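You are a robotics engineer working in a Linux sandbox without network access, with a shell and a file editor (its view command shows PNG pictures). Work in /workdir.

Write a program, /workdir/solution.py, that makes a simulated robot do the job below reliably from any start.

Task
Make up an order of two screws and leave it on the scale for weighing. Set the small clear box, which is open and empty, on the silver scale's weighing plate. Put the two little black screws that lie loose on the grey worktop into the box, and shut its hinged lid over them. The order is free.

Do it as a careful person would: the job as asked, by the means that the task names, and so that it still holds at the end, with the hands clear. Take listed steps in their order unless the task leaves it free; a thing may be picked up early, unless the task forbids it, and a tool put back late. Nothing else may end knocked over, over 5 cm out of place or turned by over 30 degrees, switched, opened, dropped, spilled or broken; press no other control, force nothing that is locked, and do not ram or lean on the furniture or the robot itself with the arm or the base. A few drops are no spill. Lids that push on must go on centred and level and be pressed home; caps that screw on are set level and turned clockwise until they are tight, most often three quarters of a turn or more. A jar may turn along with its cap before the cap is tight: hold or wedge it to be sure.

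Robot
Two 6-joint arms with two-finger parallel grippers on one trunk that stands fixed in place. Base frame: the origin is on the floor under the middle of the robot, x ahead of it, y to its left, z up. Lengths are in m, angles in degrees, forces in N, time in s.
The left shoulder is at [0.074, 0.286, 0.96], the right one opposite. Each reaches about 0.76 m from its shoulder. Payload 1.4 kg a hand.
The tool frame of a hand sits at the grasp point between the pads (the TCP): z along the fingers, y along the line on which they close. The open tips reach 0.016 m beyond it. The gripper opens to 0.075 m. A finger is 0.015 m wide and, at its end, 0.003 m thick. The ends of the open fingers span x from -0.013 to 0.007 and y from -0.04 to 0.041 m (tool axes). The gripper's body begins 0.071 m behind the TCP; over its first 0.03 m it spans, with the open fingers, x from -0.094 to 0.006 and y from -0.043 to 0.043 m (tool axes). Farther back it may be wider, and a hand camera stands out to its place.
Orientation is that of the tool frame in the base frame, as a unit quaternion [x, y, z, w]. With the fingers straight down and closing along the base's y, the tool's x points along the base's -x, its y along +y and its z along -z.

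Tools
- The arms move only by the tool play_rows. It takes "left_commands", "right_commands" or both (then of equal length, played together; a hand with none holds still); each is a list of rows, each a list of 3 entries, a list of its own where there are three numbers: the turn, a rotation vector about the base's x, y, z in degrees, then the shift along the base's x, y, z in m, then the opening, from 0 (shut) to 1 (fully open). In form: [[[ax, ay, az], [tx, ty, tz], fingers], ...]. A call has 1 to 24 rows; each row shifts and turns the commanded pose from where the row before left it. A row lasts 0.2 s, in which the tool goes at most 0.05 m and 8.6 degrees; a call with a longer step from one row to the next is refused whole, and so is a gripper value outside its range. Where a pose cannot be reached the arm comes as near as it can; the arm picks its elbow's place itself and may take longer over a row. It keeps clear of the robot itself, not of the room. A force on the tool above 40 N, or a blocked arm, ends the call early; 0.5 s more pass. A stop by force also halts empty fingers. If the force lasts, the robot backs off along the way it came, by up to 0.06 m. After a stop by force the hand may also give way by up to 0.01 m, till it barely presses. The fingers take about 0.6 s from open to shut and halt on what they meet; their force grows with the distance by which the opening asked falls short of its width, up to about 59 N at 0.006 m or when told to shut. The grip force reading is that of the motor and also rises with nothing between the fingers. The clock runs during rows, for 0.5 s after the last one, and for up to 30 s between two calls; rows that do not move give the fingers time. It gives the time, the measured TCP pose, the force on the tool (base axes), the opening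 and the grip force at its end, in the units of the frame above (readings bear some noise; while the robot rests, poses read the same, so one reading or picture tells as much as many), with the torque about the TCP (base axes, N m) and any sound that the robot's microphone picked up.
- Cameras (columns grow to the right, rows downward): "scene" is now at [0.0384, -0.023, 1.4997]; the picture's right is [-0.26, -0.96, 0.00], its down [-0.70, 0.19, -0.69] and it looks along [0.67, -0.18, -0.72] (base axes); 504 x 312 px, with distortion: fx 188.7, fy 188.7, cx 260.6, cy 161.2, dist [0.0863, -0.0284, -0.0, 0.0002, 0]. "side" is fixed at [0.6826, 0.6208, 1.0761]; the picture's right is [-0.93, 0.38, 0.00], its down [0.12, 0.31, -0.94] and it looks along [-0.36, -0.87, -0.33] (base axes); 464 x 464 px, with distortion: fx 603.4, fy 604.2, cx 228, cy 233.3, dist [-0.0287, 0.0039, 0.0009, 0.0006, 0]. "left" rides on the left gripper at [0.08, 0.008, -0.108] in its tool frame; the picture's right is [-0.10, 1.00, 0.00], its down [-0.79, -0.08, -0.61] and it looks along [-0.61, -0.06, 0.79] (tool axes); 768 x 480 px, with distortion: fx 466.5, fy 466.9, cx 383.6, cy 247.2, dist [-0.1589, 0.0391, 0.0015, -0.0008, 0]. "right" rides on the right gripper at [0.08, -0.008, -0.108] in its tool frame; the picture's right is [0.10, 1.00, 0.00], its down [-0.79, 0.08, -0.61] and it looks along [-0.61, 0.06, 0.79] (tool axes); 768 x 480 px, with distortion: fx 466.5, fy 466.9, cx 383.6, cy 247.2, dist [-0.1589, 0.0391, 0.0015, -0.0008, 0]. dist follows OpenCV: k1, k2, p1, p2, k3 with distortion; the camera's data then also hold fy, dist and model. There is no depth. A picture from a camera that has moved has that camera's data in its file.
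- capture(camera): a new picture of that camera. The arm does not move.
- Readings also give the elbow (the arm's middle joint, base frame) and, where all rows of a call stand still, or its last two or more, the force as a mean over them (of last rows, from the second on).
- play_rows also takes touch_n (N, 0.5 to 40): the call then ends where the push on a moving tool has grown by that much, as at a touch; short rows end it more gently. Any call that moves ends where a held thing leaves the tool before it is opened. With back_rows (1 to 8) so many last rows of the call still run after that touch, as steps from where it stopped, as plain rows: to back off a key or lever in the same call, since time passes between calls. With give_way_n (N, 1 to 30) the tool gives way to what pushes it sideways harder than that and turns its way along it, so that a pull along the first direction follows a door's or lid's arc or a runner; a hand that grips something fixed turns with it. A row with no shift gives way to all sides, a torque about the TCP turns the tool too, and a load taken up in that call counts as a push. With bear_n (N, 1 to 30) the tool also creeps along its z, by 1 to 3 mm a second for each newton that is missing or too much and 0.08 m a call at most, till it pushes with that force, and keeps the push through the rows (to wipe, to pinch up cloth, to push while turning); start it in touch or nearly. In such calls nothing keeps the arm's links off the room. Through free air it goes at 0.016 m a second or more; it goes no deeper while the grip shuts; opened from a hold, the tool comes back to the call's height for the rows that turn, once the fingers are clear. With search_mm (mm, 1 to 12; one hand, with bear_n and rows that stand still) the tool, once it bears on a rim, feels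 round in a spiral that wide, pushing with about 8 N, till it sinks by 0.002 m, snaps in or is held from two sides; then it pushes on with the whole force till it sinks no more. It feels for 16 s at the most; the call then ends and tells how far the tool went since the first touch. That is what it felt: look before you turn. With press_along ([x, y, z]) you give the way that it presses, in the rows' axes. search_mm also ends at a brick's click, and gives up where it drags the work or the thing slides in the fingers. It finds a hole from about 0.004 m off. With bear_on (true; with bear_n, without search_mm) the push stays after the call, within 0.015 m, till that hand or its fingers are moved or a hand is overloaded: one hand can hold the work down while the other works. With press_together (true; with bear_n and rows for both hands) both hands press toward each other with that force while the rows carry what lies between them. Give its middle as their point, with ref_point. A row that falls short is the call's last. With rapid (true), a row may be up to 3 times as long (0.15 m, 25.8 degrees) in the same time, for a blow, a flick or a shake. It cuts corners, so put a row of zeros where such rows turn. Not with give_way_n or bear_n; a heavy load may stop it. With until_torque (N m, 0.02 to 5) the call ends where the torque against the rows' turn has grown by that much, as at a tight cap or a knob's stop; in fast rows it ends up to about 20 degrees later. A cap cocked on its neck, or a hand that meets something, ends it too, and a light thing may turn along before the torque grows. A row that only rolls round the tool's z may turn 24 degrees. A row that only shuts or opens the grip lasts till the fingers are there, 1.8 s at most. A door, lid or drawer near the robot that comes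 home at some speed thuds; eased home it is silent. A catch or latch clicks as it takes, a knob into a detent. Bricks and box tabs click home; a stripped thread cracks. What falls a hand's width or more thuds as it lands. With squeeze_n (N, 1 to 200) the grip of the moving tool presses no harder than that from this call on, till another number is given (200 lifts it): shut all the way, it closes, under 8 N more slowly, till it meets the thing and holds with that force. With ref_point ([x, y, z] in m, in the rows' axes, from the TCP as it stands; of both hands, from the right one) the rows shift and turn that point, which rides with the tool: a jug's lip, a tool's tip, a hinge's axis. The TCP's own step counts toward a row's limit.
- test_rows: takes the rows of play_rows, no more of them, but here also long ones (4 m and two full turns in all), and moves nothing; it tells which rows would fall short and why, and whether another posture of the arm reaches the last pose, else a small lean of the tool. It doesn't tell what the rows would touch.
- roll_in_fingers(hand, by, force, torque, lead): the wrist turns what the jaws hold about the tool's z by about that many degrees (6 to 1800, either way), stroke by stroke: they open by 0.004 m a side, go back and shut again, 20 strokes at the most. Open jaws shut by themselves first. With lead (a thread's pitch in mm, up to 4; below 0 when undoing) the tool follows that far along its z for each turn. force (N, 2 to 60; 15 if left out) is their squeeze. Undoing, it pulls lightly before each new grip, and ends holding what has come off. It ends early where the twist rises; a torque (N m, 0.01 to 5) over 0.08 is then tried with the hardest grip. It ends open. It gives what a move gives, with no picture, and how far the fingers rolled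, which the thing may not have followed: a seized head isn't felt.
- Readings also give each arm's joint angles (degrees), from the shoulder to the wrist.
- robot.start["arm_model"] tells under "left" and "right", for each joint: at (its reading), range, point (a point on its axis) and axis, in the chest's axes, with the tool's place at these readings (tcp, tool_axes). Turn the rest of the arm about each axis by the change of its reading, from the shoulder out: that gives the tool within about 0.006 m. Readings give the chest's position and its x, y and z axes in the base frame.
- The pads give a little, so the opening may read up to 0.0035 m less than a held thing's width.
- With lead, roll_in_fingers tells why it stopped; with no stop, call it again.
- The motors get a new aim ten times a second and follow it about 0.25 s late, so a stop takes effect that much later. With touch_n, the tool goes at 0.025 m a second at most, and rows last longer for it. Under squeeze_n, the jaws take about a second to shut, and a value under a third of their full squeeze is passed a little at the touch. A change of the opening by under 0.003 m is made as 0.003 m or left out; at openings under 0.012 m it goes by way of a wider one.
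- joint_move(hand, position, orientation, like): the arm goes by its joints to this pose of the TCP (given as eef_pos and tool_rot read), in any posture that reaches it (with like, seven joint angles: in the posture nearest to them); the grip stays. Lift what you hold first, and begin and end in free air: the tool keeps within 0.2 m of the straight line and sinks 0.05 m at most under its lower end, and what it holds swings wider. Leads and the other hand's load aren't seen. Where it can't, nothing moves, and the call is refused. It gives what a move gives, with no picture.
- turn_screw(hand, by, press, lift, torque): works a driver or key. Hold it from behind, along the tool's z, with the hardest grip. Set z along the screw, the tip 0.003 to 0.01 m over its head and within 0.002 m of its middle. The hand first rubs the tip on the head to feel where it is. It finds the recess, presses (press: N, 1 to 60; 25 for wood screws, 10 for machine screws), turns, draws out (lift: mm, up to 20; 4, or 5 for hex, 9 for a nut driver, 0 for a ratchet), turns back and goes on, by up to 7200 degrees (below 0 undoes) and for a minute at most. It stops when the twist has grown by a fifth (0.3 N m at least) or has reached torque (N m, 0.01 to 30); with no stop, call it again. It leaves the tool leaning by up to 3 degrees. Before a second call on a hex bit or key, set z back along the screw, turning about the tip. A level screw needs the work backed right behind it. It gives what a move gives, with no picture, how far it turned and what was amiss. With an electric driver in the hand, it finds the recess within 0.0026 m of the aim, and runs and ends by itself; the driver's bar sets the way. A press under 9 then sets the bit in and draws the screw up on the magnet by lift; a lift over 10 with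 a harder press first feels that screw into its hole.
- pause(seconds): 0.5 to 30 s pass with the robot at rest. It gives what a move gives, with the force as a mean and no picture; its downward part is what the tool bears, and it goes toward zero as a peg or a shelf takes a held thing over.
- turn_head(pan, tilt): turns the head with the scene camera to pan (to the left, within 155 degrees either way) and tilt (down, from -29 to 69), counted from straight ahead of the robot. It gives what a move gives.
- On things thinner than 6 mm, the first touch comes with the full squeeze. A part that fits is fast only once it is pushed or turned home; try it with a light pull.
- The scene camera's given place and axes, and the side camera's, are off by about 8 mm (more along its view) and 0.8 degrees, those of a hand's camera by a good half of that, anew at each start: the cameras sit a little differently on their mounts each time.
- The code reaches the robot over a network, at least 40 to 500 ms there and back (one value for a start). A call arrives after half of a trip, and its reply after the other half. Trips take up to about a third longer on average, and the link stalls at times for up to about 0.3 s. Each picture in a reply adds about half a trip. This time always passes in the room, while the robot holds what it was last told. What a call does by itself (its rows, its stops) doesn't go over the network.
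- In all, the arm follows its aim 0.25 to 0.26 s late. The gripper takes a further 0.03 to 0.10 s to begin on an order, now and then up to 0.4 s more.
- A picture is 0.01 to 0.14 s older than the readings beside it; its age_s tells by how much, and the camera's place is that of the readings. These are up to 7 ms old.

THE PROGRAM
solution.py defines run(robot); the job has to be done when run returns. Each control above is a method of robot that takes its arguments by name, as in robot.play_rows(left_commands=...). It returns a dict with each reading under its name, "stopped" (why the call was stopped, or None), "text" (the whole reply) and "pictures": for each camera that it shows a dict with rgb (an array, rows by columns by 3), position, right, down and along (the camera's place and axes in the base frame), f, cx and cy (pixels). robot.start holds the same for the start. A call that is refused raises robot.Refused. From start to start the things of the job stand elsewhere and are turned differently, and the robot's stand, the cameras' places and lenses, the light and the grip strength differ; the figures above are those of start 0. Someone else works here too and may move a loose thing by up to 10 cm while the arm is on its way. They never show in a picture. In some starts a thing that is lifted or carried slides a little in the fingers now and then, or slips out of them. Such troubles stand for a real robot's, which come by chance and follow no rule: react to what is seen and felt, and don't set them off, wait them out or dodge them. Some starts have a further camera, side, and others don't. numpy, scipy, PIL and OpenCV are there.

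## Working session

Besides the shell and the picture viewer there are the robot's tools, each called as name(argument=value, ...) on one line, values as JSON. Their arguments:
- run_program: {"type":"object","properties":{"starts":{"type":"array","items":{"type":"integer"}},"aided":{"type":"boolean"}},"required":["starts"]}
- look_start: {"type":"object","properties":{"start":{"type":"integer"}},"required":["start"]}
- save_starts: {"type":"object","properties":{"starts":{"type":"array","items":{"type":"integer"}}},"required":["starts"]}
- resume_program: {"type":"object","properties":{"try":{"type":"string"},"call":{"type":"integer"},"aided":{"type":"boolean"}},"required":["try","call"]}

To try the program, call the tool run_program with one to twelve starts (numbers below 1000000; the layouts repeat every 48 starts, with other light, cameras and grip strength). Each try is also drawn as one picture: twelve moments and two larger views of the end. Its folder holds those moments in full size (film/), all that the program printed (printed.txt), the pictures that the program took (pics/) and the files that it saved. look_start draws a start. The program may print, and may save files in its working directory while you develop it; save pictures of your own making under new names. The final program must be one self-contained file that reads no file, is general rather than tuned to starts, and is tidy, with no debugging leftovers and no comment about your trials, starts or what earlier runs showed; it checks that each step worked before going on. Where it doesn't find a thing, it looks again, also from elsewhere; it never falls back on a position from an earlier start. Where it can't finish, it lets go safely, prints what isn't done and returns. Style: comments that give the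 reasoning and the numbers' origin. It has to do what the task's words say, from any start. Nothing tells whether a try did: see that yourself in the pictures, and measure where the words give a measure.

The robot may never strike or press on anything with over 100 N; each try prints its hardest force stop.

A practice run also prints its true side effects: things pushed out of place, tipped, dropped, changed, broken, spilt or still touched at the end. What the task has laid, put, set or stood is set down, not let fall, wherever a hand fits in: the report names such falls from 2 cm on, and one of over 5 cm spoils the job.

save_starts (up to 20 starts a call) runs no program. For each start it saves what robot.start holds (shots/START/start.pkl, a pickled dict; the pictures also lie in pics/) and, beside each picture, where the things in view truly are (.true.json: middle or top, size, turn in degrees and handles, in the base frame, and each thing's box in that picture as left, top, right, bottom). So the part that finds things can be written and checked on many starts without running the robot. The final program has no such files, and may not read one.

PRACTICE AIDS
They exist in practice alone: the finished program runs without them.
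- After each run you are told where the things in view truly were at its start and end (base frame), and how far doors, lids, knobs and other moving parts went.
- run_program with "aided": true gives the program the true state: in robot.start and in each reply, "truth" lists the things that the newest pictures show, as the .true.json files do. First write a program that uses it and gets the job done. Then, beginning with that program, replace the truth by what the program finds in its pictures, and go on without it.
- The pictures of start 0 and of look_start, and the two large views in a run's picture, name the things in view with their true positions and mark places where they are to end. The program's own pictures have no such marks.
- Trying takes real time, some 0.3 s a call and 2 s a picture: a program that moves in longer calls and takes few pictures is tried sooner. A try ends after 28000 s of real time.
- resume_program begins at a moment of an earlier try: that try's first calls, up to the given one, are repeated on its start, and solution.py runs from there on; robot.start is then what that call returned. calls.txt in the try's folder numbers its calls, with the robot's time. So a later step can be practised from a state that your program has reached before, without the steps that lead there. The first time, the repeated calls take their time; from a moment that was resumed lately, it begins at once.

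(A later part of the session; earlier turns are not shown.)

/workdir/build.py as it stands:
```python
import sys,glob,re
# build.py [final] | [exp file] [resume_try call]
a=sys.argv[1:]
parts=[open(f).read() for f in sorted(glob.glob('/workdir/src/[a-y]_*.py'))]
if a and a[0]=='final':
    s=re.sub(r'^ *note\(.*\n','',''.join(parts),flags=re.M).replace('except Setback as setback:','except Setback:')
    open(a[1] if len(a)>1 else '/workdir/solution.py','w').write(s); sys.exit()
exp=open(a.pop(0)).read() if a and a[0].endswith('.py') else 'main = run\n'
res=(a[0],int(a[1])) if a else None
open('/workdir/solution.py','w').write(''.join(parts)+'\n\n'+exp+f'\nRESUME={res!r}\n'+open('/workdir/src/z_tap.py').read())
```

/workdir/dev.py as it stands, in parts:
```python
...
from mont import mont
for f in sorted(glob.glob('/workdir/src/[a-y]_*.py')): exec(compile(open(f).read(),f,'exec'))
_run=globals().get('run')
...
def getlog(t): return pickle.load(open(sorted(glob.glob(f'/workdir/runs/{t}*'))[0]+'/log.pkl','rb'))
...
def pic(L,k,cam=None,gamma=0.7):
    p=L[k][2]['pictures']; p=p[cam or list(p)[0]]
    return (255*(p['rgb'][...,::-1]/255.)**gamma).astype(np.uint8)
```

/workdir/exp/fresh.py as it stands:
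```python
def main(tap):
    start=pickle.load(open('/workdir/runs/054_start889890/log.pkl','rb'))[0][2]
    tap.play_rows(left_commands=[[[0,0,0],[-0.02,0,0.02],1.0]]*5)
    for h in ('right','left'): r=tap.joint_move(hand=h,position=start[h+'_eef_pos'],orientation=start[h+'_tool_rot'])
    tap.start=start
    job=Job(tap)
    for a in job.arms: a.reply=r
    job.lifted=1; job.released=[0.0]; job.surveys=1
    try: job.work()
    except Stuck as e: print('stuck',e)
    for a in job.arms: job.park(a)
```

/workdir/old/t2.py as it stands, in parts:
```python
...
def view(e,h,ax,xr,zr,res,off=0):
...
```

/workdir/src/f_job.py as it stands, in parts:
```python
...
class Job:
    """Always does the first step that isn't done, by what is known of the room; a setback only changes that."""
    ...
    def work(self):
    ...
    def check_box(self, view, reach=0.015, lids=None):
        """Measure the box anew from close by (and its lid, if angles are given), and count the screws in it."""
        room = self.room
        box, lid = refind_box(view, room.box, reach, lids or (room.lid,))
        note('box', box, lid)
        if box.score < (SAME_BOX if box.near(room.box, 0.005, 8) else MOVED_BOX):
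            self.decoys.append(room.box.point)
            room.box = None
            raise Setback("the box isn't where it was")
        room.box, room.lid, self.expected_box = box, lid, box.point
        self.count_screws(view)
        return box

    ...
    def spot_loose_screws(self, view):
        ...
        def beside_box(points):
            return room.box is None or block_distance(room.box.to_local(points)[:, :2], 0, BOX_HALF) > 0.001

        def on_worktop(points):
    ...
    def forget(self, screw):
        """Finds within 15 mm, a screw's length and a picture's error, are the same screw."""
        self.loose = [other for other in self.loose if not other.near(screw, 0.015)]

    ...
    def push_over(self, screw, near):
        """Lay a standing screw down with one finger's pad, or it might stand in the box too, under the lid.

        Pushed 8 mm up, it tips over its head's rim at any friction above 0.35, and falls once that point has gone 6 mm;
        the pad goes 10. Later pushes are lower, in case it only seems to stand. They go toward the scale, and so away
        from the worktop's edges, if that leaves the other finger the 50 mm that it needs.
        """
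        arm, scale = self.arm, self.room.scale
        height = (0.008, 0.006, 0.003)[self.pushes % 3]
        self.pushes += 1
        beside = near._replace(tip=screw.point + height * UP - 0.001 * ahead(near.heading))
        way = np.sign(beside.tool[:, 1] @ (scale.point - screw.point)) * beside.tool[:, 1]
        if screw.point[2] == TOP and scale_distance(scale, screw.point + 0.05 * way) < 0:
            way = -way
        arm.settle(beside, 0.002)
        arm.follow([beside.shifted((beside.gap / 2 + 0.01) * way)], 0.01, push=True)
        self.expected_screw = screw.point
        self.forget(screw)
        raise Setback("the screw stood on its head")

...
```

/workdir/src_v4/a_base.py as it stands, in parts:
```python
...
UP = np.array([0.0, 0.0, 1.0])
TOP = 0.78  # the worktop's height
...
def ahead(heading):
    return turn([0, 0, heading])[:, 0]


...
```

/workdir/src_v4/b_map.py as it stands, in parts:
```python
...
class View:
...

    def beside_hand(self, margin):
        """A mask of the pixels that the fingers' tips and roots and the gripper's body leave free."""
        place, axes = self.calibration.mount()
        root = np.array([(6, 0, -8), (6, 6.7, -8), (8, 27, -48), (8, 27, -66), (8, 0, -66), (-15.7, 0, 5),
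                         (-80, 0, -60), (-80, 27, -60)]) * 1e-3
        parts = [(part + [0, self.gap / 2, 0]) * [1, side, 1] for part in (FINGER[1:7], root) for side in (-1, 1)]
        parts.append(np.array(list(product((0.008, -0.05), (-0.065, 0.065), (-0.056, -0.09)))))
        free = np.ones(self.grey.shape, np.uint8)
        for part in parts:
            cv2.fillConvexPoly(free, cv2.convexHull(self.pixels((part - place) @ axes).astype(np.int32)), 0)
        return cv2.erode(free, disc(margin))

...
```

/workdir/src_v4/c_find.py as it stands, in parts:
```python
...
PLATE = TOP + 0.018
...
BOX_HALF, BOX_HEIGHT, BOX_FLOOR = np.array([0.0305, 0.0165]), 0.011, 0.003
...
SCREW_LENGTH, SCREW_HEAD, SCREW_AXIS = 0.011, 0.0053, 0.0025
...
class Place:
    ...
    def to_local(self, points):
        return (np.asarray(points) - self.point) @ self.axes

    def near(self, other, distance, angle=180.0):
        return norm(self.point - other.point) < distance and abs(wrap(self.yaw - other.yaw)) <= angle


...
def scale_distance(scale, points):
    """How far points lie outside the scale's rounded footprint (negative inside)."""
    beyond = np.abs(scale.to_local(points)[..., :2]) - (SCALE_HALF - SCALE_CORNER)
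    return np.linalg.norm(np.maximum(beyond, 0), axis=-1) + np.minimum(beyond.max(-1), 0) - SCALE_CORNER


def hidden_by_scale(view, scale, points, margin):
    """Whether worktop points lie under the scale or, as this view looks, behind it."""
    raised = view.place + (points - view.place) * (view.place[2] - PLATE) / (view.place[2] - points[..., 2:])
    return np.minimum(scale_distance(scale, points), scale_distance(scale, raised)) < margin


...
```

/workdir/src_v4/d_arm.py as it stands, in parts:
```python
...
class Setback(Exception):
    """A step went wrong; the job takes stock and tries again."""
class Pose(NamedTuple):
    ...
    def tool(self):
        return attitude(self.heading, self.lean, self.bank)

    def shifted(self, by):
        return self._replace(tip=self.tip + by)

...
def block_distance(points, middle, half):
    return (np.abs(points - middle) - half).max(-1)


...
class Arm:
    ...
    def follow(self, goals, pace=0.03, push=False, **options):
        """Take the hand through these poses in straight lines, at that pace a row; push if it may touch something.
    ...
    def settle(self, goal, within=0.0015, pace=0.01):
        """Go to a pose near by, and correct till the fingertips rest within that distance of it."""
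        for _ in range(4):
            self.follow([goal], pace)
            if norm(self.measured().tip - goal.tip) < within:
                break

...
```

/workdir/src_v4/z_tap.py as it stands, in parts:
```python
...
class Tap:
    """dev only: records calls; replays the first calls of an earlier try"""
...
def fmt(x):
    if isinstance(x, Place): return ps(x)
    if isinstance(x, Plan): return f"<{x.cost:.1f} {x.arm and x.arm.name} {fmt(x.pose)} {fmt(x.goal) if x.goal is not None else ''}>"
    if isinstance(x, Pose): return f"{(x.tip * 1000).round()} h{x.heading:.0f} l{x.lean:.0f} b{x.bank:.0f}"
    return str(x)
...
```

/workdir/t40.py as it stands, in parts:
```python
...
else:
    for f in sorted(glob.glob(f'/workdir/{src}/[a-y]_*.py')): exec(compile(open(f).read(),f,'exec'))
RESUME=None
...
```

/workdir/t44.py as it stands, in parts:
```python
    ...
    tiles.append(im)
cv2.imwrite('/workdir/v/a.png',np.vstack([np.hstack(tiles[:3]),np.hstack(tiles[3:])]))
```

```bash
cd /workdir; grep  "SETBACK\|seen\| screw (" runs/057_start889890/notes.txt | sed 's/box \[[^|]*| scr \[0.62[^|]*|//; s/> <.*//; s/| lid.*//; s/the screw//' | cut -c1-110 | sed -n 1,21p; cat > t46.py <<'EOF'
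exec(open('/workdir/dev.py').read())
L=getlog(sys.argv[1]); t0=None
for k in range(int(sys.argv[2]),int(sys.argv[3])):
    n,kw,r=L[k]
    if n!='capture': print(k,n,len(kw.get('left_commands',[])),(np.sum([x[1] for x in kw.get('left_commands',[[0,[0,0,0]]])],0)*1000).round(),(np.array(r['left_eef_pos'])*1000).round(1),r['left_contact_force'],r['left_finger_gap'],r['time_s'])
EOF
python3 t46.py 057 29 36
```

```text
#19 screw (0.6353,0.2005,10.0; 0.94) <7.8 left [636. 199. 780.] h-70 l45 b0 True
#22 seen (0.6330,0.2002,0.0; 0.94) 
#25 SETBACK  stood on its head  scr [0.642, 0.21, 0.786] y-20 
#30 screw (0.6336,0.1999,0.0; 0.96) <3.9 left [632. 200. 780.] h-10 l28 b0 True
#32 seen (0.6323,0.2003,0.0; 0.92) 
#34 SETBACK  stood on its head  scr [0.644, 0.221, 0.785] y-40 
#39 screw (0.6387,0.2099,-10.0; 0.93) <10.2 left [633. 211. 780.] h-10 l28 b0 False
#41 seen (0.6350,0.2109,0.0; 0.93) 
#44 SETBACK  stood on its head  scr [0.646, 0.234, 0.785] y-39 
#49 screw (0.6411,0.2235,-10.0; 0.94) <10.2 left [636. 224. 780.] h-10 l28 b0 False
#51 seen (0.6374,0.2243,0.0; 0.94) 
#53 SETBACK  stood on its head  scr [0.645, 0.226, 0.785] y-38 
#58 screw (0.6364,0.2148,0.0; 0.96) <3.2 left [635. 215. 780.] h-8 l28 b0 True
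#60 seen (0.6357,0.2152,0.0; 0.93) 
#65 SETBACK  stood on its head  scr [0.646, 0.234, 0.785] y-38 
#70 screw (0.6412,0.2233,-10.0; 0.93) <10.2 left [636. 224. 780.] h-10 l28 b0 False
#72 seen (0.6377,0.2242,0.0; 0.94) 
#74 SETBACK  stood on its head  scr [0.645, 0.228, 0.785] y-37 
#79 screw (0.6374,0.2176,0.0; 0.96) <3.2 left [636. 218. 780.] h-8 l28 b0 True
#81 seen (0.6373,0.2177,0.0; 0.94) 
#83 SETBACK  stood on its head  scr [0.647, 0.24, 0.783] y75 
29 pause 0 [0 0 0] [541.3 225.7 908.1] [4.8, -0.4, -0.6] 0.0115 300.9
31 play_rows 6 [ 81. -15. -89.] [622.2 211.  828.3] [-10.1, 3.1, 0.3] 0.0235 303.8
33 play_rows 3 [ 15.  -4. -26.] [637.2 207.6 803.8] [-9.5, 1.9, 0.3] 0.0235 306.0
34 play_rows 3 [ 6. 26.  1.] [641.9 231.  803.8] [-5.6, -0.5, 0.6] 0.0235 307.4
35 play_rows 7 [ 3. -0. 74.] [643.  230.6 862.5] [-1.0, -0.7, -3.0] 0.0235 309.5
```

```bash
cd /workdir; awk -F'[# ]' '$2>=88 && $2<=96' runs/057_start889890/notes.txt | sed 's/box \[[^|]*| scr \[0.62[^|]*|//; s/> <.*//; s/| lid.*//' | cut -c1-130; grep -h "pinch" runs/04[2-9]*/notes.txt runs/05*/notes.txt | wc -l; for f in runs/04[2-9]*/notes.txt runs/05[0-4]*/notes.txt; do grep -H "SETBACK" $f; done | sed 's/.*SETBACK //; s/ box \[.*//; s/ scr \[.*//' | cut -c1-50 | sort | uniq -c | sort -rn | head; ls runs/04[2-9]*/notes.txt runs/05[0-4]*/notes.txt | wc -l
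```

```text
#88 look l 251 [-0.4  1.1  0.4]  scr [0.647, 0.24, 0.783] y75 
#88 inside (0.6172,0.0791,55.0; 0.87) 
#88 screw (0.6381,0.2292,80.0; 0.96) <3.2 left [636. 230. 780.] h-10 l28 b0 True
#90 look l 168 [-0.7 -1.1  0.6]  scr [0.647, 0.24, 0.783] y75 
#90 seen (0.6382,0.2293,80.0; 0.91) 
#92 hop [0.8 0.2 0.3] 
#93 look l 91 [-1.  -1.2  1.3]  scr [0.647, 0.24, 0.783] y75 
#93 miss [ 1.2 -0.5  0.9] 
#94 hop [ 0.8 -0.1  0.6] 
#95 look l 90 [-1.1 -1.3  1.6]  scr [0.647, 0.24, 0.783] y75 
#95 miss [ 0.8 -0.   1. ] 
#96 pinch [638.7 230.8 781.1] F [0.8, 0.0, 4.3] gap 0.007 0.2 
#96 shut [2.6 0.8 1.1] F [0.8, 0.0, 4.3] gap 0.007 0.2 
#96 SETBACK the screw isn't gripped as meant  scr [0.648, 0.241, 0.785] y-42 
87
     22 the screw isn't gripped as meant
     19 the box isn't where it was 
     17 sabotage
     11 the screw isn't where it was
     11 the box isn't where it was
     10 the screw lies otherwise than it seemed
      4 the screw isn't where it was 
      2 the screw stood on its head
      2 the screw isn't gripped as meant 
      2 stopped in row 8 (left hand): the force on the too
51
```

```bash
cd /workdir; python3 - <<'EOF'
p='src/f_job.py'; s=open(p).read()
old=s[s.index('        Pushed 8 mm up, it tips'):s.index('        self.expected_screw = screw.point\n        self.forget(screw)\n        raise Setback("the screw stood')]
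new='''        Pushed low it only slides, so the pad rises as it goes and meets it about 9 mm up. It falls once that point has
        gone 6 mm; the pad goes 10. Every fourth push stays low, in case the screw only seems to stand. Pushes go toward
        the scale, and so away from the worktop's edges, if that leaves the other finger the 50 mm that it needs.
        """
        arm, scale = self.arm, self.room.scale
        slope = (0.5, 0.6, 0.4, 0)[self.pushes % 4]
        self.pushes += 1
        beside = near._replace(tip=screw.point + 0.0035 * UP - 0.001 * ahead(near.heading))
        way = np.sign(beside.tool[:, 1] @ (scale.point - screw.point)) * beside.tool[:, 1]
        if screw.point[2] == TOP and scale_distance(scale, screw.point + 0.05 * way) < 0:
            way = -way
        arm.settle(beside, 0.002)
        arm.follow([beside.shifted((beside.gap / 2 + 0.01) * (way + slope * UP))], 0.01, push=True)
'''
s=s.replace(old,new)
open(p,'w').write(s)
EOF
python3 build.py exp/fresh.py
```

```text
(no output)
```

resume_program(try="053_start889890", call=130, aided=true)

```text
start 889890: the program ran to its end; ended at 376 s after 77 calls; force stops 0; side effects: none; picture: runs/058_start889890/film.png
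truly, at the start (base frame, m): clear screw box middle [0.536, -0.184, 0.785], turned 41.0 degrees; kitchen scale pan top [0.617, 0.082, 0.798], turned -135.0 degrees; motor screw middle [0.451, 0.088, 0.783], turned 51.0 degrees; screw box top [0.536, -0.184, 0.784], turned 41.0 degrees; motor screw middle [0.644, 0.242, 0.783], turned 110.0 degrees; screw box lid middle [0.515, -0.159, 0.8], turned to 150.0 degrees (shut 0.0, open 150.0); kitchen scale tare button middle [0.504, 0.117, 0.799], slid to -0.0 (shut 0.0, open 0.002); kitchen scale middle [0.604, 0.095, 0.789], turned -135.0 degrees; top drawer middle [0.616, 0.035, 0.668], slid to 0.0 (shut 0.0, open 0.365)
truly, at the end (base frame, m): clear screw box middle [0.612, 0.09, 0.803], turned 155.0 degrees; kitchen scale pan top [0.617, 0.082, 0.798], turned -135.0 degrees; motor screw middle [0.628, 0.089, 0.805], turned 74.0 degrees; screw box top [0.612, 0.09, 0.802], turned 155.0 degrees; motor screw middle [0.599, 0.097, 0.805], turned 68.0 degrees; screw box lid middle [0.599, 0.061, 0.818], turned to 149.9 degrees (shut 0.0, open 150.0); kitchen scale tare button middle [0.504, 0.117, 0.799], slid to -0.0 (shut 0.0, open 0.002); top right parts cabinet drawer middle [0.657, -0.213, 1.015], slid to 0.0 (shut 0.0, open 0.125); middle right parts cabinet drawer middle [0.657, -0.213, 0.917], slid to 0.0 (shut 0.0, open 0.125); motor screw middle [0.638, -0.194, 0.795], turned -115.0 degrees; bottom right parts cabinet drawer middle [0.657, -0.213, 0.82], slid to 0.0 (shut 0.0, open 0.125); kitchen scale middle [0.604, 0.095, 0.789], turned -135.0 degrees; motor screw middle [0.656, -0.211, 0.795], turned -115.0 degrees
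truly, parts that move: screw box lid turns from 0 (shut) to 150 (open) degrees: 150 at the start, 149.7 to 150 on the way, 149.9 at the end; kitchen scale tare button slides from 0 (shut) to 2 (open) mm: -0 at the start, -0 to -0 on the way, -0 at the end; top drawer slides from 0 (shut) to 365 (open) mm: 0 at the start, 0 to 0 on the way, 0 at the end; bottom left parts cabinet drawer slides from 0 (shut) to 125 (open) mm: 0 at the start, 0 to 0 on the way, 0 at the end; second drawer slides from 0 (shut) to 365 (open) mm: 0 at the start, 0 to 0 on the way, 0 at the end; bottom second parts cabinet drawer slides from 0 (shut) to 125 (open) mm: 0 at the start, 0 to 0 on the way, 0 at the end; middle left parts cabinet drawer slides from 0 (shut) to 125 (open) mm: 0 at the start, 0 to 0 on the way, 0 at the end; top right parts cabinet drawer slides from 0 (shut) to 125 (open) mm: 0 at the start, 0 to 0 on the way, 0 at the end
#24 the screw stood on its head
#34 the screw stood on its head
#46 the screw stood on its head
stuck a screw is out of reach
```

```bash
cd /workdir; grep  "SETBACK\|seen\| screw (\|inside\|scale\|faint" runs/058_start889890/notes.txt | sed 's/box \[[^|]*| scr \[0.62[^|]*|//; s/> <.*local/ /; s/| lid.*//; s/the screw//; s/.*scale.*cab/cab/' | cut -c1-150 | tail -24
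```

```text
cab (0.3730,-0.3796,-46.3; 75.50) box (0.6018,0.0793,148.4; 0.82) scr (0.6365,0.2013,15.0; 0.94) 
#19 screw (0.6365,0.2013,15.0; 0.94) <6.5 left [637. 200. 780.] h-70 l45 b0 True  [  34.4 -122.1  -18. ] 
#22 seen (0.6329,0.2004,0.0; 0.93) 
#24 SETBACK  stood on its head  scr [0.642, 0.21, 0.785] y-39 
#29 inside (0.6165,0.0794,60.0; 0.87) 
#29 screw (0.6330,0.1998,0.0; 0.96) <3.9 left [631. 200. 780.] h-10 l28 b0 True  [  36.6 -118.9  -18. ] 
#31 seen (0.6320,0.2001,0.0; 0.92) 
#34 SETBACK  stood on its head  scr [0.642, 0.21, 0.785] y-39 
#39 inside (0.6173,0.0781,55.0; 0.86) 
#39 screw (0.6330,0.1995,0.0; 0.95) <4.0 left [631. 200. 780.] h-10 l28 b0 True  [  36.4 -118.7  -18. ] 
#41 seen (0.6319,0.1998,0.0; 0.93) 
#46 SETBACK  stood on its head  scr [0.644, 0.221, 0.783] y73 
#51 inside (0.6163,0.0790,50.0; 0.86) 
#51 screw (0.6339,0.2113,80.0; 0.95) <3.2 left [632. 212. 780.] h-10 l28 b0 True  [  41.9 -129.1  -18. ] 
#53 seen (0.6337,0.2114,80.0; 0.91) 
#66 inside 
#74 inside (0.5891,0.0871,70.0; 0.92) 
#76 inside (0.5885,0.0870,65.0; 0.89) 
#76 screw (0.6274,0.0563,-60.0; 0.92) <25.0 None None   [-32.4  10.5   0. ] 
```

```bash
cd /workdir; cat > t47.py <<'EOF'
exec(open('/workdir/dev.py').read())
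L=getlog('058'); ks=[k for k in range(60,len(L)) if L[k][0]=='capture']; print(ks)
ims=[]
for k in ks[-3:]:
    im=pic(L,k)[20:290,220:560]; im=cv2.resize(im,None,fx=1.4,fy=1.4,interpolation=cv2.INTER_CUBIC); cv2.putText(im,str(k),(4,18),0,0.6,(0,255,255),1); ims.append(im)
cv2.imwrite('/workdir/v/a.png',np.hstack(ims))
EOF
python3 t47.py; awk -F'[# ]' '$2>=66' runs/058_start889890/notes.txt | cut -c1-200
```

```text
[61, 66, 74, 76]
#66 look l 223 [-0.4  1.   0.6] box [0.613, 0.089, 0.803] y149 t0 | scr [0.628, 0.088, 0.805] y64 | scr [0.6, 0.097, 0.826] y61 | lid 149.7
#66 box (0.6028,0.0790,147.7; 0.56) 150.0 
#66 inside 
#70 in [-1.3  0.8 -1. ] F [4.6, -1.3, 3.7] gap 0.0104 7.2 
#74 look l 237 [-1.3 -0.3 -0.5] box [0.612, 0.09, 0.803] y155 t0 | scr [0.628, 0.089, 0.805] y74 | scr [0.599, 0.097, 0.805] y68 | lid 149.9
#74 box (0.6024,0.0800,152.2; 0.44) 150.0 
#74 inside (0.5891,0.0871,70.0; 0.92) 
#76 look l 172 [-0.3  1.4 -0.4] box [0.612, 0.09, 0.803] y155 t0 | scr [0.628, 0.089, 0.805] y74 | scr [0.599, 0.097, 0.805] y68 | lid 149.9
#76 box (0.6029,0.0799,154.0; 0.63) 150.0 
#76 inside (0.5885,0.0870,65.0; 0.89) 
#76 screw (0.6274,0.0563,-60.0; 0.92) <25.0 None None > <7.4 left [629.  57. 798.] h20 l45 b0 True> local [-32.4  10.5   0. ] 
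```

View /workdir/v/a.png

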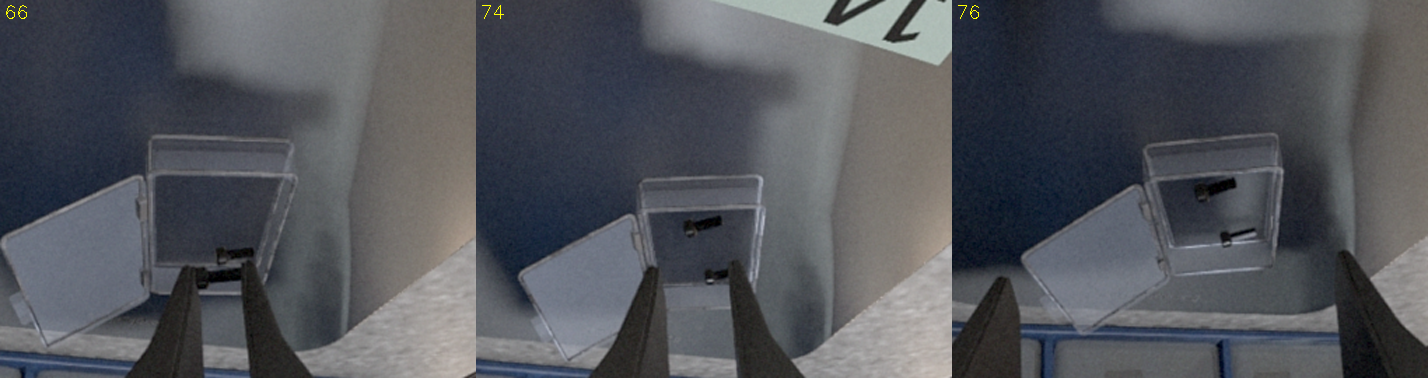

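```bash
cd /workdir; python3 - <<'EOF'
p='src/b_map.py'; s=open(p).read()
s=s.replace('''    def beside_hand(self, margin):''','''    def crossing(self, points, height):
        """Where the lines of sight to these points pass that height."""
        return self.place + (points - self.place) * (self.place[2] - height) / (self.place[2] - points[..., 2:])

    def beside_hand(self, margin):''')
open(p,'w').write(s)
p='src/c_find.py'; s=open(p).read()
s=s.replace('''    raised = view.place + (points - view.place) * (view.place[2] - PLATE) / (view.place[2] - points[..., 2:])
    return np.minimum(scale_distance(scale, points), scale_distance(scale, raised)) < margin''','''    return np.minimum(scale_distance(scale, points), scale_distance(scale, view.crossing(points, PLATE))) < margin''')
open(p,'w').write(s)
p='src/f_job.py'; s=open(p).read()
s=s.replace('''            return room.box is None or block_distance(room.box.to_local(points)[:, :2], 0, BOX_HALF) > 0.001
''','''            """Seen at a slant, a screw on the box's raised floor seems to lie behind the box."""
            if room.box is None:
                return True
            both = np.array([points, view.crossing(points, room.box.point[2] + BOX_FLOOR + SCREW_AXIS)])
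            return block_distance(room.box.to_local(both)[..., :2], 0, BOX_HALF).min(0) > 0.001
''')
s=s.replace('''        slope = (0.5, 0.6, 0.4, 0)[self.pushes % 4]
        self.pushes += 1
''','''        self.pushes += 1
        slope = 0.4 if self.pushes % 4 else 0
''').replace("meets it about 9 mm up","meets it about 8 mm up")
open(p,'w').write(s)
EOF
cat > t48.py <<'EOF'
import sys
src=sys.argv[1]
exec(open('/workdir/dev.py').read().replace("/workdir/src/[a-y]",f"/workdir/{src}/[a-y]"))
L=getlog('058'); start=getlog('054_start889890')[0][2]
tap=Tap(None,L,len(L)-1); tap.play_rows(); tap.joint_move(); r=tap.joint_move(); tap.start=start
job=Job(tap)
for a in job.arms: a.reply=r
job.lifted=1; job.released=[0.0]; job.surveys=1
f=Job.spot_loose_screws; last=[None]
def g(self,v):
    r=f(self,v); s=[fmt(x)+f' z{x.point[2]:.3f}' for x in self.loose if x.point[2]>TOP]
    if s!=last[0]: print(len(tap.log)-1,'camera height over pan',round(v.place[2]-PLATE,3),s); last[0]=s
    return r
Job.spot_loose_screws=g
try: job.work()
except (EOFError,AssertionError,Stuck) as e: print('end',len(tap.log),repr(e))
EOF
python3 t48.py src_v4 & python3 t48.py src > /tmp/o.txt; wait; echo new; cat /tmp/o.txt
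```

```text
19 camera height over pan 0.327 []
end 29 AssertionError((29, 'capture', 'play_rows'))
new
19 camera height over pan 0.327 []
end 78 EOFError('log ends')
```

```bash
cd /workdir; rm -rf src_t; cp -r src src_t; sed -i 's/0, BOX_HALF).min(0) > 0.001/0, BOX_HALF)[0] > 0.001/' src_t/f_job.py; python3 t48.py src_t; rm -rf src_t src_v4; cp -r src src_v4; python3 build.py final; python3 lint.py
```

```text
19 camera height over pan 0.327 []
61 camera height over pan 0.054 ['(0.6274,0.0563,-60.0; 0.92) z0.798']
end 77 Stuck('a screw is out of reach')
unused ['_', 'run']
undefined []
long [] bad ['print(']
```

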